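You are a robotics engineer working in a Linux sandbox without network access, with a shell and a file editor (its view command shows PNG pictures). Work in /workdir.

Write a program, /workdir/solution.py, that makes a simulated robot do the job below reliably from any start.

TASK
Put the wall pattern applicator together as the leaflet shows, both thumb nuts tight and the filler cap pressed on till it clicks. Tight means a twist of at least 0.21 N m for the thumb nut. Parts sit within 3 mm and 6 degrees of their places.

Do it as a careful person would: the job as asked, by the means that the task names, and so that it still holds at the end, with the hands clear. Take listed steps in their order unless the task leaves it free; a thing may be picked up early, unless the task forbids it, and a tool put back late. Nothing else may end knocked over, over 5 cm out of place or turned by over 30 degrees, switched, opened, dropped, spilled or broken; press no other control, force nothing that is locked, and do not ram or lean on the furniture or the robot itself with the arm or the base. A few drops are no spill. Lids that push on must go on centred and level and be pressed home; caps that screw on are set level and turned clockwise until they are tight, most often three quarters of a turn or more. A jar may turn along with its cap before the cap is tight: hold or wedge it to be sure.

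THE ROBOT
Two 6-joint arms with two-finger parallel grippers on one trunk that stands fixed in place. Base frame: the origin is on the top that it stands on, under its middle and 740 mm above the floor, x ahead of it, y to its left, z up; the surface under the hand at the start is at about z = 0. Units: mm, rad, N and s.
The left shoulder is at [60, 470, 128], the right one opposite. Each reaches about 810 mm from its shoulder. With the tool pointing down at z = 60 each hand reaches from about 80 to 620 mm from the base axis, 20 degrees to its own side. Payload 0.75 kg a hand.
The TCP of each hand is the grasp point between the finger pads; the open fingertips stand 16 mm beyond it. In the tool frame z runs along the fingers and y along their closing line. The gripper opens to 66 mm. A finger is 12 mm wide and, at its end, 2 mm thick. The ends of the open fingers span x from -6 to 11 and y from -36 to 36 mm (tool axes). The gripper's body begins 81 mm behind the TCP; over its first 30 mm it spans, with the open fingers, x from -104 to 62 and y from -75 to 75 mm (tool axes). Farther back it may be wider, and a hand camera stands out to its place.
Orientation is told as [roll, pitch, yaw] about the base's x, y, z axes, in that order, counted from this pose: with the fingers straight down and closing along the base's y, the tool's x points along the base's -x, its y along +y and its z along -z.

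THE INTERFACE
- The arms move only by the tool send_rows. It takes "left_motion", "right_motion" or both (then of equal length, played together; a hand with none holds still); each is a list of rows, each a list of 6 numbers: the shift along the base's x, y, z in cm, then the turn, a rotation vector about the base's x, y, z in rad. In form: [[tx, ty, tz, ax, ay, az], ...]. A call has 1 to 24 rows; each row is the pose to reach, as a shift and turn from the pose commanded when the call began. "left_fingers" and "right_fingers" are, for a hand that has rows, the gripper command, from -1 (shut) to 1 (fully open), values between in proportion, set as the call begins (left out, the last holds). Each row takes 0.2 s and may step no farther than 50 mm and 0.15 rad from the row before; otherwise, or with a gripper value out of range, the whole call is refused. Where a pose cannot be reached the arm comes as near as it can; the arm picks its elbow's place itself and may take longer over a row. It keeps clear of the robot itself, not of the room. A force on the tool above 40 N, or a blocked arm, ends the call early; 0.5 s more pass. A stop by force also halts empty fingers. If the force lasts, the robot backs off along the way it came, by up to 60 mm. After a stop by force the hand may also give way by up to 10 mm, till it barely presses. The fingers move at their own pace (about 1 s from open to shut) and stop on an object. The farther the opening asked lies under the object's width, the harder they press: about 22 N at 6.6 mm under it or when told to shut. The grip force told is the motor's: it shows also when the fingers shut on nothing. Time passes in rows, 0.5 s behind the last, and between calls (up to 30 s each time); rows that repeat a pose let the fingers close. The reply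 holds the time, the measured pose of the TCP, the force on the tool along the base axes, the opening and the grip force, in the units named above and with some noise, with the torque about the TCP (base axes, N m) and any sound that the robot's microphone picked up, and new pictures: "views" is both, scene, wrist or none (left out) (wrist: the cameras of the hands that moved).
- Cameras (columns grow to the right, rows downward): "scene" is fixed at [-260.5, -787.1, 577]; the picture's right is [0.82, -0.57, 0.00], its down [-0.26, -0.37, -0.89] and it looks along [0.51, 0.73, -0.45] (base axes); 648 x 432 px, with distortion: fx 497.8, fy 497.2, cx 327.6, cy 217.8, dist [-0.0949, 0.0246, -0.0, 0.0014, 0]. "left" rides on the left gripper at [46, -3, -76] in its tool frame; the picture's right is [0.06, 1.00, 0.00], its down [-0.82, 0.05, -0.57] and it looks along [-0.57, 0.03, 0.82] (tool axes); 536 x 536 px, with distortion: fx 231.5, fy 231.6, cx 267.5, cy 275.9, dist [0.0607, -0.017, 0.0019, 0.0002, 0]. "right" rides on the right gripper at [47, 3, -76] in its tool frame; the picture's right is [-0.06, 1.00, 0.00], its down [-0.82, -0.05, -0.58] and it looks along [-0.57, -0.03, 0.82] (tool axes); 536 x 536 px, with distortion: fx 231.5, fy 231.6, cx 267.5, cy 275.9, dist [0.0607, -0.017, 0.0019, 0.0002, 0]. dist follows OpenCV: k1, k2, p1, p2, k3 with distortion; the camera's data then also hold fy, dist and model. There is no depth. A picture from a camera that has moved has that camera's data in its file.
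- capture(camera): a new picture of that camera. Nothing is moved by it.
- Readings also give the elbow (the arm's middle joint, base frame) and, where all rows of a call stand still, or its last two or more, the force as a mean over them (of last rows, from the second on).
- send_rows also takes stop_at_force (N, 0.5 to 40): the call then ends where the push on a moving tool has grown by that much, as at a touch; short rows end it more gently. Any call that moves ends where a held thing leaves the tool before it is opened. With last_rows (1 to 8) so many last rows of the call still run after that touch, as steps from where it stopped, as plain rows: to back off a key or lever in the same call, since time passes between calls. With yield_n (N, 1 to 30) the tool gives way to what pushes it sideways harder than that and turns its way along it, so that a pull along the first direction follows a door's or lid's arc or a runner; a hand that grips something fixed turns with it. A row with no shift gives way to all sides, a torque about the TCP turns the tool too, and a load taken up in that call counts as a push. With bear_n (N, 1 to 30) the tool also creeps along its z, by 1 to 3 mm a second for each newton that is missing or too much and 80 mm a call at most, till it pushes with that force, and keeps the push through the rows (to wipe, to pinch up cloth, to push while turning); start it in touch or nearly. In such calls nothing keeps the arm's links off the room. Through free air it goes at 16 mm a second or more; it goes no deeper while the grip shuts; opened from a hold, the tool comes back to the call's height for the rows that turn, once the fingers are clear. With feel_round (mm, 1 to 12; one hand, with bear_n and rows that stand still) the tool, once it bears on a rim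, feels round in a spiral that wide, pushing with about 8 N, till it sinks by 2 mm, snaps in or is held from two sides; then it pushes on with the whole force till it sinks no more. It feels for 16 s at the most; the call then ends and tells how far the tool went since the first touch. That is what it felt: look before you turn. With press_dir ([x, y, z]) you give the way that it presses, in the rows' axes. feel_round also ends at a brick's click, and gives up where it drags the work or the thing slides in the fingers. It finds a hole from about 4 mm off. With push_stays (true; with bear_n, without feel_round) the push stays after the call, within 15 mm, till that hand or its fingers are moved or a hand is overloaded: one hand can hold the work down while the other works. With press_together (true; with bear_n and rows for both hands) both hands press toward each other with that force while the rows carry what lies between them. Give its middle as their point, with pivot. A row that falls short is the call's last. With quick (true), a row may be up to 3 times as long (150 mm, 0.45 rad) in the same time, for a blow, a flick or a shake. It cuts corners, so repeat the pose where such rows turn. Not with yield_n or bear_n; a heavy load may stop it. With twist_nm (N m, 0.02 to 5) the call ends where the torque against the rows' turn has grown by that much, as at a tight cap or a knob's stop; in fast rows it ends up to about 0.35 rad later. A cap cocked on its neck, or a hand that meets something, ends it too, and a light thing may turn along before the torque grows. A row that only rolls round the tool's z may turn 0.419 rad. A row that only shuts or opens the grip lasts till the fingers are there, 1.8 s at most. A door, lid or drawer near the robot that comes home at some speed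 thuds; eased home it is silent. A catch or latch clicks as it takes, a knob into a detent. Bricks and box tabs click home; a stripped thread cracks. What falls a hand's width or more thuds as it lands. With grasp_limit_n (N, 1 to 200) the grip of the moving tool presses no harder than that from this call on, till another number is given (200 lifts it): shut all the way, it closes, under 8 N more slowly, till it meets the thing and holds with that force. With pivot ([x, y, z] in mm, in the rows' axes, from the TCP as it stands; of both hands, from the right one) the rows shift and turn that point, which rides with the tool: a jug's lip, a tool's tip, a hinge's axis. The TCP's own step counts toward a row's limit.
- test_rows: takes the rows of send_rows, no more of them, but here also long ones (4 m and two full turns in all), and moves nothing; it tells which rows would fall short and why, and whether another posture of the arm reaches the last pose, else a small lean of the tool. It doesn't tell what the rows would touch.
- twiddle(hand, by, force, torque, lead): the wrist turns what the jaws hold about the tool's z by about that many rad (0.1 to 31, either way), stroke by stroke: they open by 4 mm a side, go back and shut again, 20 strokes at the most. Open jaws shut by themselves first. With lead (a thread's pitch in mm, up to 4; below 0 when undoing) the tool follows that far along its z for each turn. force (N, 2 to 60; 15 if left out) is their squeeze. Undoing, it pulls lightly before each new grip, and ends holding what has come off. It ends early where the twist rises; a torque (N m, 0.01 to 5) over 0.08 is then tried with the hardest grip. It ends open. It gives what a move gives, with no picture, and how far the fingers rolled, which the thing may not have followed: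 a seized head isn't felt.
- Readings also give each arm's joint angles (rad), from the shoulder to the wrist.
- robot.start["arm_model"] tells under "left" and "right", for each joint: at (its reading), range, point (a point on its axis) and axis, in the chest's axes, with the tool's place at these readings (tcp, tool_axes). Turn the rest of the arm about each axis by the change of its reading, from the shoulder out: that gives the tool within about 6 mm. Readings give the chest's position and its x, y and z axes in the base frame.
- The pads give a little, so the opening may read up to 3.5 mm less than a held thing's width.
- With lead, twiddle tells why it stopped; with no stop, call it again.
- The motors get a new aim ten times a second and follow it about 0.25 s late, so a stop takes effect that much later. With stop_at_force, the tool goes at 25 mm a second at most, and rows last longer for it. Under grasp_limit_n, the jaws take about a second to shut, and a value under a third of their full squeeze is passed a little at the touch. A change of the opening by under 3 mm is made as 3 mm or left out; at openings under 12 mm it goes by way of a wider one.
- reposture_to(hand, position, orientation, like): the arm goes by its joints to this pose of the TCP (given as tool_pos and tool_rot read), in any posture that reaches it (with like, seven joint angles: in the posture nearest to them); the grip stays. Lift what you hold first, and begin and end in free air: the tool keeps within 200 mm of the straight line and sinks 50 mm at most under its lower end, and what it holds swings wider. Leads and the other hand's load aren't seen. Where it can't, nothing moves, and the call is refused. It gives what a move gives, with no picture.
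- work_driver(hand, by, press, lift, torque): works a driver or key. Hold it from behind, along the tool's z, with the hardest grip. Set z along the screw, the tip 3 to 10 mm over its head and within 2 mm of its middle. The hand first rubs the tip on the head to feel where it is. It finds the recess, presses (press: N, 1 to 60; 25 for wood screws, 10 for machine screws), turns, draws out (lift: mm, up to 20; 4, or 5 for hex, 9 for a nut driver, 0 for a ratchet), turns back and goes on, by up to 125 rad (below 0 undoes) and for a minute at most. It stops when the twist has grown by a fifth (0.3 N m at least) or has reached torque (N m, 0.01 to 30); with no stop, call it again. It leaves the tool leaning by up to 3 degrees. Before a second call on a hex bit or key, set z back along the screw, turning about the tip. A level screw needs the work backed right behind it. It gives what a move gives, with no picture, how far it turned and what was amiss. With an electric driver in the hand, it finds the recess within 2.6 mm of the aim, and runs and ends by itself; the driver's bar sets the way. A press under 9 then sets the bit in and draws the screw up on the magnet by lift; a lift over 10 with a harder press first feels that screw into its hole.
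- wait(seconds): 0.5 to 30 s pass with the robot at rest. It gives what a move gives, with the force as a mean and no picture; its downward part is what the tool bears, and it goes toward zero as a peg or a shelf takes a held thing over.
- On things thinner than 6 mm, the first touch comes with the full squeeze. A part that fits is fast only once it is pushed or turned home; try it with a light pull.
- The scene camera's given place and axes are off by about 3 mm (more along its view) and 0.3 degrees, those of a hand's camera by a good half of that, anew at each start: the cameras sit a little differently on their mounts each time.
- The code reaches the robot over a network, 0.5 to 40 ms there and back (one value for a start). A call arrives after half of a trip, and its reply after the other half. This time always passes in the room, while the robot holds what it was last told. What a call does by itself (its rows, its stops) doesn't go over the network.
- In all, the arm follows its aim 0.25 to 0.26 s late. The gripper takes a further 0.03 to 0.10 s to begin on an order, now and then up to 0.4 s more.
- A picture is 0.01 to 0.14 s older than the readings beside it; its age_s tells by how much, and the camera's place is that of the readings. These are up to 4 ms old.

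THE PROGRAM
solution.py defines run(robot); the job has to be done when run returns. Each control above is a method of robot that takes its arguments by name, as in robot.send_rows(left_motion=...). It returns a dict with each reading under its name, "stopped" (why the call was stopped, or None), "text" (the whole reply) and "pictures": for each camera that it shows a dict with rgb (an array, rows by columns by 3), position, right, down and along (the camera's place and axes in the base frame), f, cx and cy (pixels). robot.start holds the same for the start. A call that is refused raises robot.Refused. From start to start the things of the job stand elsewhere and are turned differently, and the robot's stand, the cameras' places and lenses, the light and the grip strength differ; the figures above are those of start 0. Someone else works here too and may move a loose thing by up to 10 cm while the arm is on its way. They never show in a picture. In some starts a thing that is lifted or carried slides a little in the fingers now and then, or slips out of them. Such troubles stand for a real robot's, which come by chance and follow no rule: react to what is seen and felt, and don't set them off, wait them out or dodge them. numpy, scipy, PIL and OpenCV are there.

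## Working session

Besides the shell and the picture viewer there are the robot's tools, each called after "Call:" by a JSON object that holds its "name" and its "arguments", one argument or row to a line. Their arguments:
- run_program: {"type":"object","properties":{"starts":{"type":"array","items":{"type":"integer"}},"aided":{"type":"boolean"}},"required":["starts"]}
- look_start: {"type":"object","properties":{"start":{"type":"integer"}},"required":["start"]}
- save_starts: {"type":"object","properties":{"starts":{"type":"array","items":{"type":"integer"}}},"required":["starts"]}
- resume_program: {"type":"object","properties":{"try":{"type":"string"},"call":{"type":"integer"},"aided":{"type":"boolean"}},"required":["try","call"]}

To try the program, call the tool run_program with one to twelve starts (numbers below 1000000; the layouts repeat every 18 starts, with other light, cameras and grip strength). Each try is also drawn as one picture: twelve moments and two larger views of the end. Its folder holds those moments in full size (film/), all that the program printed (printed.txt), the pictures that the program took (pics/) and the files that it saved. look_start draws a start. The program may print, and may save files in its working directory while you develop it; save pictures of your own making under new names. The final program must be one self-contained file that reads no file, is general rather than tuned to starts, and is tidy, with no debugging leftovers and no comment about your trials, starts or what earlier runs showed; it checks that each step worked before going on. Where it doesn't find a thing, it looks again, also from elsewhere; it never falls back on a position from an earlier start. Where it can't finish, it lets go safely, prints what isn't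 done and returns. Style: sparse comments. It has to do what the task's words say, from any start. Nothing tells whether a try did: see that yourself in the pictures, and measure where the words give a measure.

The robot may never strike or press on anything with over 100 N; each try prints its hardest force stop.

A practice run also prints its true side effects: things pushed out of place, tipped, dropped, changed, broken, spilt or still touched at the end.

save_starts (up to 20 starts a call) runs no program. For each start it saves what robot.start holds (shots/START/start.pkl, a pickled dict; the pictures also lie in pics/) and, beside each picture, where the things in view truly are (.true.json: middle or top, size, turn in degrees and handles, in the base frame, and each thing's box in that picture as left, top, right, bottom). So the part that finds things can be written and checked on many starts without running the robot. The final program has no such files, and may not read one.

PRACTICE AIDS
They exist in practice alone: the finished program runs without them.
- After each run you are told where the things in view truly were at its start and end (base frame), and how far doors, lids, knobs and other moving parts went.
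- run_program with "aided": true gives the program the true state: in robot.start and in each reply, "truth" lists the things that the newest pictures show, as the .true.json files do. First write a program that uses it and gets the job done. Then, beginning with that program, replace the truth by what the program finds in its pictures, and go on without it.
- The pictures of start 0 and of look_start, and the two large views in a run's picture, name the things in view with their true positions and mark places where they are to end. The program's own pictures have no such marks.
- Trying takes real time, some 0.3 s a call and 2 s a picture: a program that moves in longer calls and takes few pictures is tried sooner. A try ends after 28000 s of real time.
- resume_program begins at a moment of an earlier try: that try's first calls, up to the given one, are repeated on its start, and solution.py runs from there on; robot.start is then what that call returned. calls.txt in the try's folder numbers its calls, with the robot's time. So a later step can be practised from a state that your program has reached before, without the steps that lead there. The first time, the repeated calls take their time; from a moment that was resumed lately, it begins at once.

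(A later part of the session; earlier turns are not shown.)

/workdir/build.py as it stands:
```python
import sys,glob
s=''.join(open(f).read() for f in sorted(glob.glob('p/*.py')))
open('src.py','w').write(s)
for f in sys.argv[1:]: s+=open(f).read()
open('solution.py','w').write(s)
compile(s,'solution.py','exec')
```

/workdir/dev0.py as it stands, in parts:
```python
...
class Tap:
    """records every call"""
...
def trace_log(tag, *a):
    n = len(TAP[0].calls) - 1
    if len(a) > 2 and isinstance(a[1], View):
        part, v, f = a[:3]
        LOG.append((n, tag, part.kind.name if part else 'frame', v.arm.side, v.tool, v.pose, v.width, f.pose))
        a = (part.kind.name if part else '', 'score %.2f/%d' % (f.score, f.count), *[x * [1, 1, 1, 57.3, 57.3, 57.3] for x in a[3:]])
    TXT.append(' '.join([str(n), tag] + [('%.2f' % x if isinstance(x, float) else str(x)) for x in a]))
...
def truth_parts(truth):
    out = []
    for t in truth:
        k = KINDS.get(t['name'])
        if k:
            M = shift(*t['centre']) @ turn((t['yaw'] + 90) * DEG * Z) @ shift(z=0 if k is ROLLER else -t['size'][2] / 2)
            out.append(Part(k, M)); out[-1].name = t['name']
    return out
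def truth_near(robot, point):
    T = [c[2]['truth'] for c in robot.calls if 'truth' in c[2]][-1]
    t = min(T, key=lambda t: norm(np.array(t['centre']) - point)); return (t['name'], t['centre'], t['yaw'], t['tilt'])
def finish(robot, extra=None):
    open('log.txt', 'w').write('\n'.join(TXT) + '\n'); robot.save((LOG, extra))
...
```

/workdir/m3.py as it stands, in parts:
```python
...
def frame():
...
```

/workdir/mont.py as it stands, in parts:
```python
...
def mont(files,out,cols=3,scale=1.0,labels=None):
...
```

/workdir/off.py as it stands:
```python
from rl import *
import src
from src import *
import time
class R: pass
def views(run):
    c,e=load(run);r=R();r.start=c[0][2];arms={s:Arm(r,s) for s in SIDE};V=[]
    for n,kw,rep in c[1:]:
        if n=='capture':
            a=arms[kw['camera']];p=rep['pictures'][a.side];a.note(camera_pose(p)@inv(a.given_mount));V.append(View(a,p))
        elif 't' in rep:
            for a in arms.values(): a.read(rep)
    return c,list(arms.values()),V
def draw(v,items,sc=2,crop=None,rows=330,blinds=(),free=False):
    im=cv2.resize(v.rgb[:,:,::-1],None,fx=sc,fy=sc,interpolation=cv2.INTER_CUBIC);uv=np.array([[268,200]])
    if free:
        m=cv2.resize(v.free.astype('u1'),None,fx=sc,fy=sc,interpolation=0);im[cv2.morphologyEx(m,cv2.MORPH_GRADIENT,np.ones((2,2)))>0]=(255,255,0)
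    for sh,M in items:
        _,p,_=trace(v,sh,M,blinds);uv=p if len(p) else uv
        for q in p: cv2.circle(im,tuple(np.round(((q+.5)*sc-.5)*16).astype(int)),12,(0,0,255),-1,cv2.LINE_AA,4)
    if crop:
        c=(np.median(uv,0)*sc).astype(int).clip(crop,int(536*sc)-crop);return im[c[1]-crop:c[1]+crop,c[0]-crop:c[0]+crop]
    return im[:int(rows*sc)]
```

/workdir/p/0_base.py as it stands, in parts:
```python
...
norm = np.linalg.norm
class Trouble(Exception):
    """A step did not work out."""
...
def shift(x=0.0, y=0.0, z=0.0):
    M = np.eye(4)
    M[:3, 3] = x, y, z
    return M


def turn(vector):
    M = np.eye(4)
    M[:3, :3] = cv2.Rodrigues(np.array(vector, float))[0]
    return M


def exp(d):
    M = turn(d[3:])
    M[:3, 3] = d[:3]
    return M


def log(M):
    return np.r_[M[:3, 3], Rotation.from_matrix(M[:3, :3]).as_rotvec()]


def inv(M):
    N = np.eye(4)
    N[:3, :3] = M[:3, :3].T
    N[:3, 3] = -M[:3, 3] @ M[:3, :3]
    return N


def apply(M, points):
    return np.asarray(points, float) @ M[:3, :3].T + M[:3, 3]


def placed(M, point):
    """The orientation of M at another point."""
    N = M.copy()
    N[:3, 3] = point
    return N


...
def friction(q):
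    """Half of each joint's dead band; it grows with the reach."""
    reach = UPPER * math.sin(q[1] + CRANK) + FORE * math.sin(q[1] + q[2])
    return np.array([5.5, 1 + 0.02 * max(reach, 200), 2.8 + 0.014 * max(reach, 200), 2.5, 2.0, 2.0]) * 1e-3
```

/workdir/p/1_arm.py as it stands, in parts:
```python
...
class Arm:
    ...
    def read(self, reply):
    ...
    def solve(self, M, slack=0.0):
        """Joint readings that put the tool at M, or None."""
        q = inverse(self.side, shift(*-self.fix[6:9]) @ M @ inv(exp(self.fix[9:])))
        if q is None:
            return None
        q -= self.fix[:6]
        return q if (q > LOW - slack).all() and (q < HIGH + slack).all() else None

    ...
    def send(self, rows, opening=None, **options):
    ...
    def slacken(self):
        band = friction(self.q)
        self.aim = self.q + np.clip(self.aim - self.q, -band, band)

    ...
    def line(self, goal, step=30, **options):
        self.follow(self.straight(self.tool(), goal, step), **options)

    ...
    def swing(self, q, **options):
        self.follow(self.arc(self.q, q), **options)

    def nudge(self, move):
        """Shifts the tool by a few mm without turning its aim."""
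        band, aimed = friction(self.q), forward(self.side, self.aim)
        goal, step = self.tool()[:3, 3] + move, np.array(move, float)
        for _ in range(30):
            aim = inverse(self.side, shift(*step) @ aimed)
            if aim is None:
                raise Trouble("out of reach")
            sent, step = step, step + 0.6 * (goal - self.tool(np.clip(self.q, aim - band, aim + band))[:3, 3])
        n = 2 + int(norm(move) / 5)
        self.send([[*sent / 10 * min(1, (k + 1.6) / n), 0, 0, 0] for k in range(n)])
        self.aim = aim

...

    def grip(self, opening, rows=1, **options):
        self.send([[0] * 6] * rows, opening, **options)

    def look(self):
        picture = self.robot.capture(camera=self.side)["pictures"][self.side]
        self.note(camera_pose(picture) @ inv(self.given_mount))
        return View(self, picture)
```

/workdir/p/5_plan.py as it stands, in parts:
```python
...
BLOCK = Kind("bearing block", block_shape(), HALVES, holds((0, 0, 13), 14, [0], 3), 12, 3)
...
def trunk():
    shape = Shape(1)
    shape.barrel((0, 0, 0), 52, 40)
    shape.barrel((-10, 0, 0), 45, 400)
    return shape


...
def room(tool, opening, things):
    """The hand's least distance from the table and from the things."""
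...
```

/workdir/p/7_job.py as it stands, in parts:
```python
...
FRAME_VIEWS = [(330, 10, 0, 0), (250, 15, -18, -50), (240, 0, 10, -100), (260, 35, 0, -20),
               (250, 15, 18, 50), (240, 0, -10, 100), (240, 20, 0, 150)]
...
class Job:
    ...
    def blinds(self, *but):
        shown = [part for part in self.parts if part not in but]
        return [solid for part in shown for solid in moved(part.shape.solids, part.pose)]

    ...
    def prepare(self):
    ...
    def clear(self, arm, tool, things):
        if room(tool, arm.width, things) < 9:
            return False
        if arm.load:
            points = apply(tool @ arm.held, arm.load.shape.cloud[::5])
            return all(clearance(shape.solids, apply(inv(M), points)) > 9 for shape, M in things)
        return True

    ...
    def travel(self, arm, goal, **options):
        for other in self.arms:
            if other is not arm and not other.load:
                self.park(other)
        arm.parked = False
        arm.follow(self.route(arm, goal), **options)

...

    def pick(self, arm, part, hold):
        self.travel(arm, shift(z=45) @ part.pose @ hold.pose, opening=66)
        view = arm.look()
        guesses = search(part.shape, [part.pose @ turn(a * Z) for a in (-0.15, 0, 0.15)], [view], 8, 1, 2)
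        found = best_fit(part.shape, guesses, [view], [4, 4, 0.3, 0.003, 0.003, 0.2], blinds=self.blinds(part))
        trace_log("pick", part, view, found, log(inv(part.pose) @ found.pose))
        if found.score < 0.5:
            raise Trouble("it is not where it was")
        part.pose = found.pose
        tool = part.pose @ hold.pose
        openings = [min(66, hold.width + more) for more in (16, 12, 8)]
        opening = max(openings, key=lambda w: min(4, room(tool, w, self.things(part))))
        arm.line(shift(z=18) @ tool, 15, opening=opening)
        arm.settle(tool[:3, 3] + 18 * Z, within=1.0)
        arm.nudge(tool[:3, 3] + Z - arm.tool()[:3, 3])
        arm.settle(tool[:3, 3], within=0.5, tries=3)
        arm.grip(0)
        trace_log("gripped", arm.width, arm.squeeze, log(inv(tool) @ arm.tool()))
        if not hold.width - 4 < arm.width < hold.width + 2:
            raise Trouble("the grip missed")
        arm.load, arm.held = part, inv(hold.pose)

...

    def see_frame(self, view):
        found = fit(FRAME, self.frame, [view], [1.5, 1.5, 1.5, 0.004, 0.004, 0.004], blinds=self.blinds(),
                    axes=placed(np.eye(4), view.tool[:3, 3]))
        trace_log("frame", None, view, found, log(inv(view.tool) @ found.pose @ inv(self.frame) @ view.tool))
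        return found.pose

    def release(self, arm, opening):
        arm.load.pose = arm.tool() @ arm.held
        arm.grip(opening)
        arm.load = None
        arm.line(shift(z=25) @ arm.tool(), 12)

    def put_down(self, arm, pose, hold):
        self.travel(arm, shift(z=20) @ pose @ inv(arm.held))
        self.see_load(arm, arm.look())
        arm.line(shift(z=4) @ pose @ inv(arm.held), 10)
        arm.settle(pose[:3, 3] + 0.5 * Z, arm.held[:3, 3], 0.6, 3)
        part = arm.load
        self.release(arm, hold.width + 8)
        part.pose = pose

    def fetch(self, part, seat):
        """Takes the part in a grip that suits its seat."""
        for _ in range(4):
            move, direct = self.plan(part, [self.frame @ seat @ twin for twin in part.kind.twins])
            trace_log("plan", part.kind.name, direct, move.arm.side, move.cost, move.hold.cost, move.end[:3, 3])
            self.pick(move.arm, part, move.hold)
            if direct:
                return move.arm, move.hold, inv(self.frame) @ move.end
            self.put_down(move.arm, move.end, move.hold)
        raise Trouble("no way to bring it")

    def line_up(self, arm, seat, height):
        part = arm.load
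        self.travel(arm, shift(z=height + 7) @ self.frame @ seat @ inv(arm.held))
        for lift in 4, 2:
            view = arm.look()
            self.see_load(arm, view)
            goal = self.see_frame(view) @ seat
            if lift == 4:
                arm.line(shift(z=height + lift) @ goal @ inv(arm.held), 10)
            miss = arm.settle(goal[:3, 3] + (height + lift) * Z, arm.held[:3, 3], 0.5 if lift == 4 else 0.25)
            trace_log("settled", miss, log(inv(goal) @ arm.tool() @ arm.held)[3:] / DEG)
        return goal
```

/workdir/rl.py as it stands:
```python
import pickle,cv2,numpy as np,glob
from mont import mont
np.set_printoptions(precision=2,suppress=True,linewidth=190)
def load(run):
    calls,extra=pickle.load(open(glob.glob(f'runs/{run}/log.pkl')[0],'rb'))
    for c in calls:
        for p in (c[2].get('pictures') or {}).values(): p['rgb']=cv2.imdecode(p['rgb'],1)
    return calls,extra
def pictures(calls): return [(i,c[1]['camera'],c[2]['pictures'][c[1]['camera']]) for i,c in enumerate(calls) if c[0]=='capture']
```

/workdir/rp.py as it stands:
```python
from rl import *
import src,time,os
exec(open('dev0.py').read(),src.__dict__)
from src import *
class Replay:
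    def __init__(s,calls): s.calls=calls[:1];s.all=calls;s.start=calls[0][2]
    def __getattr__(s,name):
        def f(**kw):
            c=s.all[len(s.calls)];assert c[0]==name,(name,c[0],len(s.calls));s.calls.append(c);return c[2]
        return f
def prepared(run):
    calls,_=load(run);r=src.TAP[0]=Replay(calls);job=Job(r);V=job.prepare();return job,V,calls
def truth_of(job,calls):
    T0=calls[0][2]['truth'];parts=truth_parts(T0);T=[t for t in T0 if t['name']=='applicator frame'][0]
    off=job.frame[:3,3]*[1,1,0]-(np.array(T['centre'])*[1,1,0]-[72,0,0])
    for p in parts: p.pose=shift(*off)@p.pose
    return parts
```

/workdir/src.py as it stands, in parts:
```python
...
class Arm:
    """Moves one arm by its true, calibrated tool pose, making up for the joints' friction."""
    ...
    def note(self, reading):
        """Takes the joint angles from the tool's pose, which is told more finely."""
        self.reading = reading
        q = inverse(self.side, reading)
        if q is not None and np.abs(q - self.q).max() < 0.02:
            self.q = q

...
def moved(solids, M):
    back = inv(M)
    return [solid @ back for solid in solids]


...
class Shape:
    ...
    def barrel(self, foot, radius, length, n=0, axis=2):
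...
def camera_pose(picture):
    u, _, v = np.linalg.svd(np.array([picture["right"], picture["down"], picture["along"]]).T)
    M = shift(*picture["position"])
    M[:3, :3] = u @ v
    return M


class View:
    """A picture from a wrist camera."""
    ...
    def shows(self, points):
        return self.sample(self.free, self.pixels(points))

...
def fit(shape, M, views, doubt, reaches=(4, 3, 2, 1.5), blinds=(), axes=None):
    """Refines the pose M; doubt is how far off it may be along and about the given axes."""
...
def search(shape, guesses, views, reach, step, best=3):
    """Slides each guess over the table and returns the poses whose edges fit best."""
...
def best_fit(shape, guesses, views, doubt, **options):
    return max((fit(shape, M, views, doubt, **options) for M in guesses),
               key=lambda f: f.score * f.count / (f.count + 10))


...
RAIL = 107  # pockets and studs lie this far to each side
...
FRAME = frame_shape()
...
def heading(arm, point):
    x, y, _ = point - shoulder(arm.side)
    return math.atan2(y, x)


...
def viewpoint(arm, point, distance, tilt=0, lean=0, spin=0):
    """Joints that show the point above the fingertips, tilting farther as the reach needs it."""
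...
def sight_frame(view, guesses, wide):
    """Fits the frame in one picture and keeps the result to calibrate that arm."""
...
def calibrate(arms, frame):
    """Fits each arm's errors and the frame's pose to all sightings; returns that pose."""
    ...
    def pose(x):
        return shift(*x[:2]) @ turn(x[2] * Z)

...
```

```bash
cd /workdir && python3 - <<'E'
s=open('p/1_arm.py').read()
a=s.index('        n = 2 + int(norm(move) / 5)');b=s.index('    def grip(')
s=s[:a]+'''        n = 1 + int(norm(move) / 3)
        self.send([[*sent / 10 * min(1, (k + 1) / n), 0, 0, 0] for k in range(n + 2)])
        self.aim = aim

    def lower(self, point, at=(0, 0, 0), heights=(7, 3, 0)):
        """Steers the tool's own point at down onto the point; shoulder and elbow never turn back."""
        out = turn(heading(self, point) * Z)[:3, :3]
        for k, height in enumerate(heights):
            along, across, down = (point + height * Z - apply(self.tool(), at)) @ out
            down = min(down, -0.5)
            gain = 0.9 if k == 0 else 0.7
            self.slacken()
            self.nudge(out @ [np.clip(gain * along, 0.3 * down, -0.35 * down), gain * across, down])
        return apply(self.tool(), at) - point

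'''+s[b:]
open('p/1_arm.py','w').write(s)
s=open('p/0_base.py').read()
s=s.replace("1 + 0.02 * max(reach, 200), 2.8 + 0.014 * max(reach, 200)","2 + 0.02 * max(reach, 200), 3.5 + 0.014 * max(reach, 200)")
open('p/0_base.py','w').write(s)
s=open('p/7_job.py').read()
a=s.index('    def pick(');b=s.index('    def see_frame(')
s=s[:a]+'''    def sight(self, arm, part, tool):
        """Measures the part from two places on the way down to it."""
        places = [shift(z=65) @ tool @ shift(x, y, -15) for x, y in ((0, 60), (0, -60), (50, 0), (-50, 0), (0, 0))]
        things, views = self.things(), []
        aside = [M for M in places if arm.solve(M) is not None and room(M, 66, things) > 15]
        for M in aside[:1] + [shift(z=35) @ tool]:
            if views:
                arm.line(M)
            else:
                self.travel(arm, M, opening=66)
            views.append(arm.look())
        guesses = [shift(z=z) @ part.pose @ turn(a * Z) for a in (-0.12, 0, 0.12) for z in (-3, 0, 3)]
        found = best_fit(part.shape, search(part.shape, guesses, views, 9, 1), views,
                         [4, 4, 4, 0.005, 0.005, 0.2], blinds=self.blinds(part))
        trace_log("pick", part, views[-1], found, np.r_[found.pose[:3, 3] - part.pose[:3, 3], 0, 0, 0])
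        if found.score < 0.5:
            raise Trouble("it is not where it was")
        part.pose = found.pose

    def pick(self, arm, part, hold):
        self.sight(arm, part, part.pose @ hold.pose)
        tool = part.pose @ hold.pose
        openings = [min(66, hold.width + more) for more in (16, 12, 8)]
        opening = max(openings, key=lambda w: min(4, room(tool, w, self.things(part))))
        arm.line(shift(z=20) @ tool, 10, opening=opening)
        arm.lower(apply(tool, 12 * Z), 12 * Z, (12, 5, 0.3))
        arm.grip(0)
        trace_log("gripped", arm.width, arm.squeeze, log(inv(tool) @ arm.tool()))
        if not hold.width - 4 < arm.width < hold.width + 2:
            raise Trouble("the grip missed")
        slip = log(shift(z=-12) @ inv(arm.tool()) @ tool @ shift(z=12)) * [1, 0, 1, 0, 1, 0]
        arm.load, arm.held = part, shift(z=12) @ exp(slip) @ shift(z=-12) @ inv(hold.pose)

    def see_load(self, arm, view):
        """Measures how the part sits in the fingers."""
        part, pads = arm.load, view.tool @ shift(2, 0, 11)
        options = dict(blinds=moved(FRAME.solids, self.frame), axes=pads)
        guess = view.tool @ arm.held
        found = fit(part.shape, guess, [view], [0.4, 0.2, 0.4, 0.006, 0.015, 0.006], (3, 2, 1.5), **options)
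        if found.score < 0.8:
            slides = [pads @ shift(x, 0, z) @ turn(a * Y) @ inv(pads) @ guess
                      for x in (-3, 0, 3) for z in (-3, 0, 3) for a in (-0.3, -0.15, 0, 0.15, 0.3)]
            other = best_fit(part.shape, slides, [view], [2, 0.2, 2, 0.006, 0.1, 0.006], **options)
            trace_log("slide?", part, view, other, log(inv(pads) @ other.pose @ inv(guess) @ pads))
            if other.score > found.score + 0.12:
                found = other
        trace_log("load", part, view, found, log(inv(pads) @ found.pose @ inv(guess) @ pads))
        arm.held = inv(view.tool) @ found.pose
        part.pose = found.pose

'''+s[b:]
a=s.index('    def put_down(');b=s.index('    def fetch(')
s=s[:a]+'''    def put_down(self, arm, pose, hold):
        part = arm.load
        self.travel(arm, shift(z=20) @ pose @ inv(arm.held))
        self.see_load(arm, arm.look())
        arm.line(shift(z=8) @ pose @ inv(arm.held), 10)
        for _ in range(6):
            before = arm.tool()[2, 3]
            arm.nudge(-2.5 * Z)
            if before - arm.tool()[2, 3] < 1.2 and (arm.tool() @ arm.held)[2, 3] < 4:
                break
        trace_log("put", (arm.tool() @ arm.held)[:3, 3] - pose[:3, 3], arm.force)
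        self.release(arm, hold.width + 12)
        part.pose = placed(pose, part.pose[:3, 3])

'''+s[b:]
a=s.index('    def line_up(')
s=s[:a]+'''    def line_up(self, arm, seat, height):
        self.travel(arm, shift(z=height + 17) @ self.frame @ seat @ inv(arm.held))
        view = arm.look()
        self.see_load(arm, view)
        goal = self.see_frame(view) @ seat
        arm.line(shift(z=height + 12) @ goal @ inv(arm.held), 10)
        return goal
'''
s=s.replace("if room(tool, arm.width, things) < 9:","if room(tool, arm.width, things) < 5:")
open('p/7_job.py','w').write(s)
s=open('p/5_plan.py').read()
s=s.replace('''    shape.barrel((0, 0, 0), 52, 40)
    shape.barrel((-10, 0, 0), 45, 400)''','''    shape.barrel((0, 0, 0), 52, 40)
    shape.barrel((0, 0, 0), 28, 400)''')
open('p/5_plan.py','w').write(s)
E
cat > dev_c.py <<'E'
def run(robot):
    robot = TAP[0] = Tap(robot); job = Job(robot)
    try:
        job.prepare(); job.parts = truth_parts(robot.start['truth'])
        T = [t for t in robot.start['truth'] if t['name'] == 'applicator frame'][0]
        off = job.frame[:3, 3] * [1, 1, 0] - (np.array(T['centre']) * [1, 1, 0] - [72, 0, 0]); trace_log('offset', off)
        for p in job.parts: p.pose = shift(*off) @ p.pose
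        blocks = sorted([p for p in job.parts if p.kind is BLOCK], key=lambda p: abs(p.pose[1, 3]+230))[:3]
        for part, x, way in zip(blocks, (52, 0, -52), (X, Y, -X)):
            try:
                arm, hold, seat = job.fetch(part, shift(x, -RAIL, 44))
                goal = job.line_up(arm, seat, 12)
                for d in 0, .7, 1.2, 1.8, -.7, -1.2, -1.8, 0:
                    e = arm.lower(goal[:3, 3] + 13.2 * Z + d * way, arm.held[:3, 3], (6, 2.5, 0))
                    arm.nudge(-5 * Z); e2 = (arm.tool() @ arm.held)[:3, 3] - goal[:3, 3]
                    trace_log('try', d, e + d * way, e2, arm.force, 'IN' if e2[2] < 10 else 'no')
                    arm.line(shift(z=32) @ goal @ inv(arm.held), 10); arm.line(shift(z=24) @ goal @ inv(arm.held), 10)
                    if e2[2] > 10: job.see_load(arm, arm.look())
                arm.lower(goal[:3, 3] + 13.2 * Z, arm.held[:3, 3], (6, 2.5, 0)); arm.nudge(-9 * Z)
                job.release(arm, 22); part.pose = job.frame @ seat
                v = arm.look(); trace_log('truth', truth_near(robot, part.pose[:3, 3]))
                f = fit(part.shape, goal, [v], [1, 1, 3, .03, .03, .03], blinds=moved(FRAME.solids, job.frame)); trace_log('seen', part, v, f, log(inv(goal) @ f.pose))
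            except Trouble as e:
                trace_log('TROUBLE', e, [a.text[-400:-200] for a in job.arms])
                for a in job.arms: a.grip(66); a.load = None
        arm = job.arms[1]
        for distance, tilt, lean, spin in FRAME_VIEWS:
            arm.swing(viewpoint(arm, apply(job.frame, [0, -RAIL, 56]), distance - 40, tilt, lean, spin)); arm.look()
    except Exception: trace_log(traceback.format_exc())
    finally: finish(robot)
E
python3 build.py dev0.py dev_c.py
```

```text
(no output)
```

Call:
{"name": "run_program", "arguments": {
  "starts": [0,9],
  "aided": true
}}

```text
start 0: the program ran to its end; ended at 423 s after 289 calls; force stops 0; side effects: none; picture: runs/014_start0/film.png
truly, at the start (base frame, mm): bearing block middle [219.0, -264.0, 13.0], turned 48.0 degrees; bearing block middle [549.0, -219.0, 13.0], turned -92.0 degrees; bearing block middle [115.0, -191.0, 13.0], turned -117.0 degrees; bearing block middle [62.0, -175.0, 13.0], turned -22.0 degrees; bearing block middle [322.0, -322.0, 13.0], turned -143.0 degrees; bearing block middle [384.0, -97.0, 13.0], turned -116.0 degrees; pattern roller middle [351.0, 375.0, 40.0], turned -90.0 degrees; sponge roller middle [441.0, 375.0, 40.0], turned -90.0 degrees; scoop roller middle [261.0, 375.0, 40.0], turned -90.0 degrees; keeper bar middle [436.0, -403.0, 5.0], turned 70.0 degrees; keeper bar middle [299.0, -157.0, 5.0], turned -165.0 degrees; paint wiper middle [461.0, -210.0, 28.0], turned -90.0 degrees; thumb nut middle [610.0, -180.0, 8.0], turned 58.0 degrees; thumb nut middle [135.0, 62.0, 8.0], turned 88.0 degrees; filler cap middle [584.0, -39.0, 8.0], turned -50.0 degrees; applicator frame middle [387.0, 80.0, 48.0], turned -90.0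 degrees
truly, at the end (base frame, mm): bearing block middle [315.0, -27.0, 57.0], turned -91.0 degrees; bearing block middle [367.0, -27.0, 57.0], turned -90.0 degrees; bearing block middle [263.0, -27.0, 57.0], turned 89.0 degrees; bearing block middle [62.0, -175.0, 13.0], turned -22.0 degrees; bearing block middle [322.0, -322.0, 13.0], turned -143.0 degrees; bearing block middle [384.0, -97.0, 13.0], turned -116.0 degrees; pattern roller middle [351.0, 375.0, 40.0], turned -90.0 degrees; sponge roller middle [441.0, 375.0, 40.0], turned -90.0 degrees; scoop roller middle [261.0, 375.0, 40.0], turned -90.0 degrees; keeper bar middle [436.0, -403.0, 5.0], turned 70.0 degrees; keeper bar middle [299.0, -157.0, 5.0], turned -165.0 degrees; paint wiper middle [461.0, -210.0, 28.0], turned -90.0 degrees; thumb nut middle [610.0, -180.0, 8.0], turned 58.0 degrees; thumb nut middle [135.0, 62.0, 8.0], turned 88.0 degrees; filler cap middle [584.0, -39.0, 8.0], turned -50.0 degrees; applicator frame middle [387.0, 80.0, 48.0], turned -90.0 degrees

start 9: the program ran to its end; ended at 336 s after 224 calls; force stops 0; side effects: none; picture: runs/014_start9/film.png
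truly, at the start (base frame, mm): bearing block middle [83.0, -38.0, 13.0], turned -145.0 degrees; bearing block middle [329.0, -416.0, 13.0], turned 113.0 degrees; bearing block middle [4.0, -313.0, 13.0], turned -132.0 degrees; bearing block middle [202.0, -244.0, 13.0], turned 3.0 degrees; bearing block middle [130.0, -44.0, 13.0], turned 37.0 degrees; bearing block middle [104.0, -86.0, 13.0], turned -11.0 degrees; pattern roller middle [301.0, 225.0, 40.0], turned -90.0 degrees; sponge roller middle [391.0, 225.0, 40.0], turned -90.0 degrees; scoop roller middle [211.0, 225.0, 40.0], turned -90.0 degrees; keeper bar middle [60.0, -261.0, 5.0], turned 77.0 degrees; keeper bar middle [349.0, -511.0, 5.0], turned -6.0 degrees; paint wiper middle [478.0, -314.0, 5.0], turned 98.0 degrees; thumb nut middle [331.0, -259.0, 8.0], turned -84.0 degrees; thumb nut middle [252.0, -409.0, 8.0], turned -74.0 degrees; filler cap middle [279.0, -288.0, 8.0], turned 69.0 degrees; applicator frame middle [337.0, -70.0, 48.0], turned -90.0 degrees
truly, at the end (base frame, mm): bearing block middle [83.0, -38.0, 13.0], turned -145.0 degrees; bearing block middle [329.0, -416.0, 13.0], turned 113.0 degrees; bearing block middle [90.0, -322.0, 13.0], turned -129.0 degrees; bearing block middle [317.0, -177.0, 57.0], turned -90.0 degrees; bearing block middle [130.0, -44.0, 13.0], turned 37.0 degrees; bearing block middle [212.0, -178.0, 57.0], turned -90.0 degrees; pattern roller middle [301.0, 225.0, 40.0], turned -90.0 degrees; sponge roller middle [391.0, 225.0, 40.0], turned -90.0 degrees; scoop roller middle [211.0, 225.0, 40.0], turned -90.0 degrees; keeper bar middle [60.0, -261.0, 5.0], turned 77.0 degrees; keeper bar middle [349.0, -511.0, 5.0], turned -6.0 degrees; paint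 wiper middle [478.0, -314.0, 5.0], turned 98.0 degrees; thumb nut middle [331.0, -259.0, 8.0], turned -84.0 degrees; thumb nut middle [252.0, -409.0, 8.0], turned -74.0 degrees; filler cap middle [279.0, -288.0, 8.0], turned 69.0 degrees; applicator frame middle [336.0, -71.0, 48.0], turned -90.0 degrees
```

```bash
cd /workdir; cut -c1-140 runs/014_start0/log.txt runs/014_start9/log.txt
```

```text
63 offset [-1.22 -0.62  0.  ]
63 plan bearing block True right 0.24 0.00 [365.19 -27.91  44.  ]
67 pick bearing block score 0.86/321 [-2.   -3.82 -2.39  0.    0.    0.  ]
72 gripped 13.30 21.90 [-1.16  0.82 -3.75 -0.01 -0.01  0.  ]
74 load bearing block score 0.90/86 [ 0.67 -0.03  0.2   0.02 -0.68 -0.02]
74 frame  score 0.77/113 [ 0.92 -1.66  1.08 -0.05 -0.01 -0.  ]
79 try 0 [-0.41 -0.4  -1.61] [-0.33 -0.74  5.68] [2.9 3.6 0.1] IN
85 try 0.70 [ 0.74 -0.4  -1.59] [ 0.45 -1.14  5.06] [-0.4  0.3  0.9] IN
91 try 1.20 [-0.75 -3.14 -1.09] [-0.62 -3.07 12.05] [1.9 3.4 4.5] no
94 load bearing block score 0.86/87 [ 0.09 -0.   -0.13  0.02 -0.25  0.  ]
98 try 1.80 [2.94 0.87 1.18] [ 3.66  1.87 12.13] [-1.5  0.8  7. ] no
101 load bearing block score 0.90/88 [ 0.06 -0.02 -0.11  0.05 -0.14 -0.  ]
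105 try -0.70 [-0.92  0.21 -0.31] [-0.54 -0.16  4.97] [2.3 1.9 1.8] IN
111 try -1.20 [-0.47 -0.24  0.4 ] [-0.51 -0.6   7.1 ] [1.5 2.6 0.3] IN
117 try -1.80 [-3.2  -1.31 -1.04] [-2.93 -0.82 12.1 ] [3.  1.6 5.2] no
120 load bearing block score 0.93/88 [ 0.05  0.   -0.1   0.03 -0.11  0.01]
124 try 0 [-0.83 -1.35 -2.4 ] [-0.64 -0.97  3.27] [4.2 4.3 1.1] IN
133 truth ('bearing block', [367.0, -27.0, 57.0], -90.0, 0)
133 seen bearing block score 0.91/116 [-0.07 -0.16  1.39  0.13 -0.96 -0.18]
133 plan bearing block True right 0.52 0.00 [313.19 -27.62  44.  ]
138 pick bearing block score 0.87/289 [-1.1   0.98  3.93  0.    0.    0.  ]
143 gripped 13.60 21.70 [-0.07  0.49  0.78 -0.   -0.   -0.01]
146 slide? bearing block score 0.88/82 [-0.25 -0.01  1.96  0.02 -1.43  0.02]
146 load bearing block score 0.88/82 [-0.25 -0.01  1.96  0.02 -1.43  0.02]
146 frame  score 0.89/134 [ 1.32 -1.48  0.59  0.02 -0.02 -0.03]
151 try 0 [0.47 0.54 0.61] [0.24 0.18 8.01] [1.3 2.2 0.9] IN
157 try 0.70 [ 0.13  1.05 -0.25] [-0.32  0.65  8.17] [1.1 0.4 1.2] IN
163 try 1.20 [-0.1   0.76 -0.29] [-0.16 -0.    6.01] [0.9 1.7 0.7] IN
169 try 1.80 [-0.06  2.35 -0.41] [ 0.5   3.74 12.03] [0.9 0.7 7. ] no
172 load bearing block score 0.89/82 [ 0.02  0.03 -0.04 -0.04 -0.04  0.02]
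176 try -0.70 [-0.96 -2.5  -0.82] [-0.9  -2.34 12.33] [1.3 0.6 7.7] no
179 load bearing block score 0.90/82 [ 0.02 -0.03 -0.04  0.01 -0.02  0.01]
183 try -1.20 [-0.31 -1.37  0.5 ] [-0.33 -1.15  6.86] [1.  4.2 1.1] IN
189 try -1.80 [-0.34 -2.44 -1.09] [-0.23 -0.92  5.92] [2.7 6.9 2.4] IN
195 try 0 [-0.39 -0.37 -1.72] [-0.15 -1.12  5.09] [0.5 0.6 0.4] IN
204 truth ('bearing block', [314.0, -28.0, 57.0], -91.0, 0)
204 seen bearing block score 0.90/88 [-0.17 -0.58  0.61 -0.01 -0.61 -0.74]
204 plan bearing block True right 0.47 0.00 [261.19 -27.33  44.  ]
209 pick bearing block score 0.76/292 [-2.01  2.39  4.84  0.    0.    0.  ]
214 gripped 13.30 21.90 [ 0.46  0.12  0.53 -0.    0.   -0.01]
217 slide? bearing block score 0.89/80 [ 0.25 -0.02  2.09 -0.01 -1.64 -0.  ]
217 load bearing block score 0.89/80 [ 0.25 -0.02  2.09 -0.01 -1.64 -0.  ]
217 frame  score 0.76/177 [ 0.94 -1.97  0.96  0.05 -0.1   0.02]
222 try 0 [-0.55 -0.34 -1.71] [-0.74 -0.18  5.45] [ 0.9  1.5 -0.1] IN
228 try 0.70 [-1.03 -0.55 -1.55] [-1.1  -0.48  6.12] [0.5 0.9 0.7] IN
234 try 1.20 [-1.58 -0.76 -0.8 ] [-1.05 -0.02  7.26] [1.8 1.9 1. ] IN
240 try 1.80 [-1.99 -0.3  -0.74] [-0.98 -0.13  7.46] [0.2 0.3 1.3] IN
246 try -0.70 [-0.14 -0.43 -1.16] [-0.91  0.02  5.8 ] [1.8 2.6 2.2] IN
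252 try -1.20 [ 1.72 -0.29  0.49] [ 2.18  0.92 13.44] [-0.3 -0.5 12.4] no
255 load bearing block score 0.90/80 [-0.03 -0.    0.04 -0.01 -0.1   0.01]
259 try -1.80 [-0.16 -2.1   0.33] [-0.18 -1.97 13.47] [1.1 0.9 9.7] no
262 load bearing block score 0.93/80 [-0.02  0.    0.03 -0.01 -0.04  0.02]
266 try 0 [-1.08 -0.71 -1.37] [-1.12 -0.43  5.18] [1.9 3.5 1.4] IN
275 truth ('bearing block', [263.0, -27.0, 57.0], 89.0, 0)
275 seen bearing block score 0.95/109 [-0.05 -0.31  1.58  0.21  0.94 -0.64]
63 offset [-3.33 -0.74  0.  ]
63 plan bearing block True right 0.18 0.00 [ 313.21 -177.96   44.  ]
68 pick bearing block score 0.89/290 [-1.07 -0.21 -0.05  0.    0.    0.  ]
73 gripped 12.90 32.50 [-0.64  0.19  0.26  0.01 -0.   -0.01]
76 slide? bearing block score 0.84/70 [-1.81 -0.01  0.1   0.01 -1.24  0.01]
76 load bearing block score 0.84/70 [-1.81 -0.01  0.1   0.01 -1.24  0.01]
76 frame  score 0.82/110 [ 0.13 -0.07 -0.12 -0.07  0.02  0.03]
81 try 0 [ 0.88  0.02 -0.53] [1.21 0.49 7.27] [0.2 0.3 1.6] IN
87 try 0.70 [-0.01 -0.63 -1.36] [ 0.04 -0.14  7.  ] [-0.2  0.5  0.8] IN
93 try 1.20 [ 1.   -0.02 -0.6 ] [ 0.63 -0.71  7.09] [-0.4  0.3  1.5] IN
99 try 1.80 [ 2.04  0.39 -0.78] [ 1.83  0.67 10.2 ] [-2.3 -0.8 10. ] no
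102 load bearing block score 0.83/70 [ 0.01  0.02 -0.02 -0.02 -0.03  0.03]
106 try -0.70 [-3.   -2.21 -1.33] [-2.38 -1.62 11.68] [-1.1 -0.8 14.4] no
109 load bearing block score 0.86/70 [ 0.01 -0.04 -0.04  0.02 -0.06  0.01]
113 try -1.20 [-1.73 -0.07 -0.96] [-1.16  1.27 11.49] [-1.7 -2.5 13.7] no
116 load bearing block score 0.89/70 [ 0.02 -0.02 -0.03  0.01 -0.01  0.01]
120 try -1.80 [-2.55 -1.33 -1.47] [-1.15  0.67 11.58] [ 0.7 -0.3 10.1] no
123 load bearing block score 0.80/70 [-0.    0.03  0.01 -0.02  0.01  0.03]
127 try 0 [-0.05  0.45 -0.47] [0.99 0.49 6.5 ] [0.4 0.7 1.9] IN
136 truth ('bearing block', [317.0, -177.0, 57.0], -90.0, 0)
136 seen bearing block score 0.93/106 [ 0.65  0.19  0.24 -0.32 -0.67 -0.18]
136 plan bearing block True right 0.25 0.00 [ 261.21 -177.74   44.  ]
141 pick bearing block score 0.45/291 [-0.13  2.19 -0.8   0.    0.    0.  ]
141 TROUBLE it is not where it was ['-0.443]\nright_contact_force: [-0.1, 0.2, -0.2]\nright_moment: [0.01, 0.01, 0.03]\nright_gripper_width:
143 plan bearing block True right 0.19 0.00 [ 209.22 -177.52   44.  ]
147 pick bearing block score 0.95/291 [-0.04  0.62  0.25  0.    0.    0.  ]
152 gripped 12.90 33.10 [ 1.18  1.19  1.   -0.    0.    0.02]
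154 slide? bearing block score 0.95/60 [-1.35 -0.02  0.12  0.   -1.6   0.01]
154 load bearing block score 0.95/60 [-1.35 -0.02  0.12  0.   -1.6   0.01]
154 frame  score 0.97/190 [ 0.07 -0.01 -0.25 -0.01  0.    0.02]
159 try 0 [-0.21 -1.49 -0.8 ] [-0.3  -0.9   7.33] [0.3 1.5 1.5] IN
165 try 0.70 [-0.22  0.35 -0.89] [-0.36 -0.9   5.58] [0.6 0.3 0.4] IN
171 try 1.20 [-0.98  0.5  -1.31] [0.19 0.04 5.49] [ 0.1 -0.4  0.9] IN
177 try 1.80 [ 0.18  0.07 -0.11] [-0.44 -0.7   9.17] [0.2 0.8 0.7] IN
183 try -0.70 [ 1.38 -0.67 -1.37] [ 0.3  -0.12  4.29] [-0.2 -0.6  0.8] IN
189 try -1.20 [ 0.12 -1.56 -0.54] [-0.08 -0.79  8.37] [-0.4  2.3  1.8] IN
195 try -1.80 [ 1.22 -2.03 -1.39] [ 0.89 -0.91  5.88] [1.  1.4 1.7] IN
201 try 0 [-0.13 -0.4  -0.83] [-0.14 -0.3   6.83] [1.3 0.6 2.3] IN
210 truth ('bearing block', [212.0, -178.0, 57.0], -90.0, 0)
210 seen bearing block score 0.90/103 [-0.1  -0.6   0.2  -0.18 -0.78 -0.69]
```

```bash
cd /workdir && cat >> rp.py <<'E'
def later_views(job,calls,n0):
    A={a.side:a for a in job.arms};V=[]
    for n,(name,kw,rep) in list(enumerate(calls))[n0:]:
        if name=='capture':
            a=A[kw['camera']];p=rep['pictures'][a.side];a.note(camera_pose(p)@inv(a.given_mount));V.append(View(a,p));V[-1].n=n
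        elif 't' in rep:
            for a in job.arms: a.read(rep)
    return V
E
cat > t2.py <<'E'
from rp import *
from off import draw
job,V,calls=prepared(os.sys.argv[1]);W=later_views(job,calls,len(job.robot.calls));a=job.arms[1];F=job.frame
K=[1,1,1,1e3,1e3,1e3]
def res():
    for q,l,w in a.sightings:
        d=log(l@inv(a.tool(q)@a.mount)@F);print(q.round(2),d*K,norm(w@d).round(1))
res();print('more')
n=len(a.sightings)
for v in V+W:
    if v.arm is a and not any(v.q is s[0] for s in a.sightings) and v.shows(apply(F,FRAME.points)).mean()>.3: sight_frame(v,[F],False)
res()
F=calibrate(job.arms,F);print('recal',a.fix*np.r_[[1e3]*6,[1]*6,[1e3]*3]);res()
pickle.dump((a.sightings,a.mount,a.fix,F),open('sight_%s.pkl'%os.sys.argv[1],'wb'))
E
python3 t2.py 014_start0 | awk '/more/{p=1} /recal/{p=2} p>=1'
```

```text
more
[ 1.1   0.52  0.66 -0.    1.63  0.  ] [-1.    0.51  0.21  2.04 -1.31  1.63] 3.9
[ 1.3   0.67  0.69 -0.35  1.51  1.12] [0.28 0.93 0.29 1.12 1.83 0.24] 3.8
[0.98 0.88 0.25 0.23 1.74 1.73] [-2.72 -3.58 -3.01 -5.24  2.97 -1.31] 18.4
[1.06 0.18 1.5  0.1  0.85 0.32] [-0.51  0.12 -0.52  1.61 -0.69  1.47] 2.7
[ 0.87  0.7   0.61  0.46  1.55 -1.08] [ 1.49  2.    0.84  0.79 -2.89 -2.02] 8.5
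[ 1.23  0.6   0.81 -0.16  1.4  -1.57] [ 0.34 -0.73 -0.42  2.33 -0.83  0.4 ] 3.2
[ 1.1   0.51  0.94  0.07  1.32 -2.58] [ 0.69 -0.4   0.43 -1.38 -1.74  0.64] 3.3
[ 1.4  -0.4   1.72 -0.    1.81 -0.  ] [-2.59 -2.12 -2.96 -3.73  4.78  0.73] 9.9
[ 1.4   0.19  1.1  -0.    1.86 -0.01] [-1.28 -1.1  -1.01 -2.94  2.37  1.41] 5.0
[ 0.96  0.04  1.35  0.    1.32 -0.  ] [-1.74  0.4  -1.02 -0.01 -2.09  1.1 ] 6.0
[ 0.7   0.19  1.07 -0.    1.87  0.  ] [-2.32  1.07 -0.21 -5.73 -1.19  2.68] 6.7
[1.03 0.55 1.19 0.07 1.36 1.06] [ 1.28  1.65 -0.64 -9.62 -0.18  0.83] 9.6
[1.14 0.53 1.26 0.04 1.36 1.18] [ 1.49  1.81  0.03 -3.27  3.09 -0.41] 9.7
[1.12 0.49 1.31 0.08 1.33 1.16] [  1.62   1.1   -1.72 -16.06   3.25  -0.56] 9.9
[1.12 0.49 1.32 0.08 1.32 1.15] [  1.41   0.8   -1.53 -17.89   5.36  -0.78] 9.3
[1.11 0.5  1.28 0.08 1.35 1.15] [  1.38   0.79  -1.99 -16.53  -0.46  -0.33] 8.1
[1.02 0.34 0.98 0.08 1.63 0.01] [-0.99  0.4   0.32  1.22  0.83  2.27] 3.4
[ 1.26  0.29  1.39 -0.35  1.28  1.22] [ 0.78  0.61 -0.86  0.28  2.   -1.05] 5.1
[0.91 0.56 0.93 0.21 1.65 1.67] [ 0.67  1.73  0.98 -0.23 -0.84  0.86] 7.2
[ 1.   -0.08  1.93  0.12  0.68  0.29] [-0.65  0.57 -1.26  0.79  0.99  1.96] 4.4
[ 0.83  0.33  1.32  0.45  1.31 -1.17] [-0.42  0.02  0.87 -0.27 -2.56  1.12] 4.0
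[ 1.18  0.59  0.87 -0.11  1.67 -1.61] [ 0.28 -0.31  0.61 -1.03  5.01  0.26] 3.0
[ 1.06  0.1   1.68  0.07  0.98 -2.58] [ 0.68 -0.87 -0.44 -0.51  0.19  0.25] 3.9
recal [  5.87   5.79   1.34 -47.68  28.03 -28.34  -0.08   0.75   0.06  -0.22   1.21  -1.4   -0.81  -2.11  -0.1 ]
[ 1.1   0.52  0.66 -0.    1.63  0.  ] [-0.21  0.41  0.01  2.83 -3.37  0.49] 2.3
[ 1.3   0.67  0.69 -0.35  1.51  1.12] [ 0.07  0.08 -0.09  1.53 -1.75  1.3 ] 1.8
[0.98 0.88 0.25 0.23 1.74 1.73] [-3.85 -4.59 -4.19 -6.93  1.09 -4.09] 25.4
[1.06 0.18 1.5  0.1  0.85 0.32] [-0.14 -0.02 -0.09  2.17 -2.52  0.87] 2.3
[ 0.87  0.7   0.61  0.46  1.55 -1.08] [ 1.55  2.06  0.01  0.27 -2.38 -5.04] 9.5
[ 1.23  0.6   0.81 -0.16  1.4  -1.57] [ 0.03 -0.1  -0.48  2.51 -1.41  0.91] 2.0
[ 1.1   0.51  0.94  0.07  1.32 -2.58] [-0.14  0.11  0.29 -2.8  -2.11 -0.14] 2.3
[ 1.4  -0.4   1.72 -0.    1.81 -0.  ] [-1.69 -1.91  0.15 -2.5   2.26 -0.21] 3.6
[ 1.4   0.19  1.1  -0.    1.86 -0.01] [-0.85 -0.99  0.14 -1.72 -0.15  0.36] 3.1
[ 0.96  0.04  1.35  0.    1.32 -0.  ] [-0.22  0.36 -0.01  0.57 -4.1   0.5 ] 2.4
[ 0.7   0.19  1.07 -0.    1.87  0.  ] [-0.12 -0.45 -0.01 -6.39 -3.89  1.57] 1.7
[1.03 0.55 1.19 0.07 1.36 1.06] [  0.42  -0.17  -1.23 -10.59  -3.56   0.38] 2.2
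[1.14 0.53 1.26 0.04 1.36 1.18] [ 0.4  -0.03 -0.21 -3.98 -0.5  -0.51] 1.6
[1.12 0.49 1.31 0.08 1.33 1.16] [  0.6   -0.69  -1.91 -16.89  -0.27  -0.86] 2.3
[1.12 0.49 1.32 0.08 1.32 1.15] [  0.37  -1.    -1.72 -18.75   1.84  -1.1 ] 2.0
[1.11 0.5  1.28 0.08 1.35 1.15] [  0.37  -1.    -2.24 -17.4   -3.98  -0.71] 1.6
[1.02 0.34 0.98 0.08 1.63 0.01] [ 0.06 -0.01  0.4   1.58 -1.39  0.82] 1.6
[ 1.26  0.29  1.39 -0.35  1.28  1.22] [ 0.36 -0.09 -0.37  0.62 -1.15  0.75] 1.5
[0.91 0.56 0.93 0.21 1.65 1.67] [-0.07  0.28  0.1  -2.65 -3.61 -0.83] 2.2
[ 1.   -0.08  1.93  0.12  0.68  0.29] [-0.13  0.2   0.03  1.24 -0.84  1.66] 1.9
[ 0.83  0.33  1.32  0.45  1.31 -1.17] [ 0.29 -0.39  0.54 -1.33 -2.81 -1.26] 3.0
[ 1.18  0.59  0.87 -0.11  1.67 -1.61] [ 0.15 -0.34  0.17 -1.15  3.86  0.1 ] 1.9
[ 1.06  0.1   1.68  0.07  0.98 -2.58] [ 0.07 -0.31  0.35 -1.9  -0.11  0.28] 1.5
```

```bash
cd /workdir && cat > t3.py <<'E'
from rp import *
calls,_=load('014_start0');a=Arm(Replay(calls),'right')
for n,(name,kw,rep) in enumerate(calls[:64]):
    if name=='send_rows' and 'right_motion' in kw:
        a.read(rep);t=rep['t'];rows=len(kw['right_motion']);dt=t-t0;f=a.force
    if 't' in rep: t0=rep['t']
    if name=='capture' and kw['camera']=='right':
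        p=rep['pictures']['right'];print(n,rows,round(dt-rows*.2,1),a.q,log(inv(a.reading)@camera_pose(p)@inv(a.given_mount))*[1,1,1,1e3,1e3,1e3],p['age_s'],f)
E
python3 t3.py; python3 - <<'E'
import sys; sys.path.insert(0,'/workdir')
import os; os.chdir('/workdir')
from rp import *
from off import draw
job,V,calls=prepared('014_start0');a=job.arms[1]
vs=[v for v in V if v.q is a.sightings[2][0] or v.q is a.sightings[4][0]]
mont([draw(v,[(FRAME,v.pose@inv(s[1]))],1.8,rows=420) for v,s in zip(vs,(a.sightings[2],a.sightings[4]))],'v/a.png',2)
E
```

```text
19 9 0.6 [ 0.17 -0.39  1.72  0.    1.81  0.  ] [-0.41  0.37  0.26  1.16  0.37  1.32] 0.038 [-1.  -0.6 -2.1]
21 15 0.5 [ 1.4  -0.4   1.72 -0.    1.81  0.  ] [-1.55 -1.09  0.43  1.79  0.3   0.24] 0.032 [1.3 1.7 1.5]
23 8 0.5 [ 1.4   0.18  1.11  0.    1.86 -0.01] [-1.52 -0.76  0.11  2.58  0.68  1.19] 0.042 [ 0.5 -3.5 -2.1]
25 9 0.6 [ 0.96  0.04  1.36  0.    1.32 -0.  ] [-0.86 -0.6   0.23  2.07 -0.35 -0.35] 0.04 [1.5 3.3 2.1]
27 8 0.5 [ 0.7   0.18  1.08 -0.    1.87  0.  ] [-0.99 -0.26  0.05  0.98 -0.78 -0.02] 0.049 [-2.1 -1.4 -2. ]
29 8 0.6 [ 0.35  0.04  1.35  0.    1.32 -0.01] [-0.63 -0.02  0.35  1.3   0.76  1.47] 0.039 [4.2 2.  2.5]
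31 8 0.5 [-0.    0.18  1.08 -0.01  1.87 -0.  ] [-0.18  0.2  -0.05  0.61  0.9   1.37] 0.048 [-4.  -0.1 -2.9]
49 22 0.5 [ 1.1   0.51  0.68 -0.    1.62  0.  ] [-1.08 -0.45  0.13  1.38  1.11  0.96] 0.028 [-2.4 -5.5 -2.5]
51 12 1.3 [ 1.3   0.67  0.7  -0.35  1.5   1.12] [-0.01  0.03  0.26  2.11  0.5   1.35] 0.022 [-0.7 -3.1 -0.5]
53 13 1.3 [0.97 0.87 0.26 0.23 1.73 1.72] [ 0.44 -0.06  0.34  0.98  0.51  1.29] 0.025 [0.3 0.7 0.7]
55 18 1.2 [1.06 0.18 1.5  0.1  0.85 0.32] [-0.82 -0.23  0.78  1.34  0.83  0.22] 0.042 [1.5 3.1 1.7]
57 15 1.0 [ 0.87  0.7   0.61  0.46  1.55 -1.08] [-0.88 -1.8   0.63  2.42  1.3   0.22] 0.048 [-3.2 -5.3 -1.7]
59 13 0.9 [ 1.23  0.58  0.83 -0.16  1.39 -1.57] [-0.6  -2.34  0.27  2.17  2.65 -0.62] 0.026 [1.4 5.  0.7]
61 12 0.9 [ 1.1   0.5   0.95  0.07  1.32 -2.59] [ 0.76 -2.14  0.57  0.62  0.8   0.12] 0.024 [-0.1  3.1  0.4]
```

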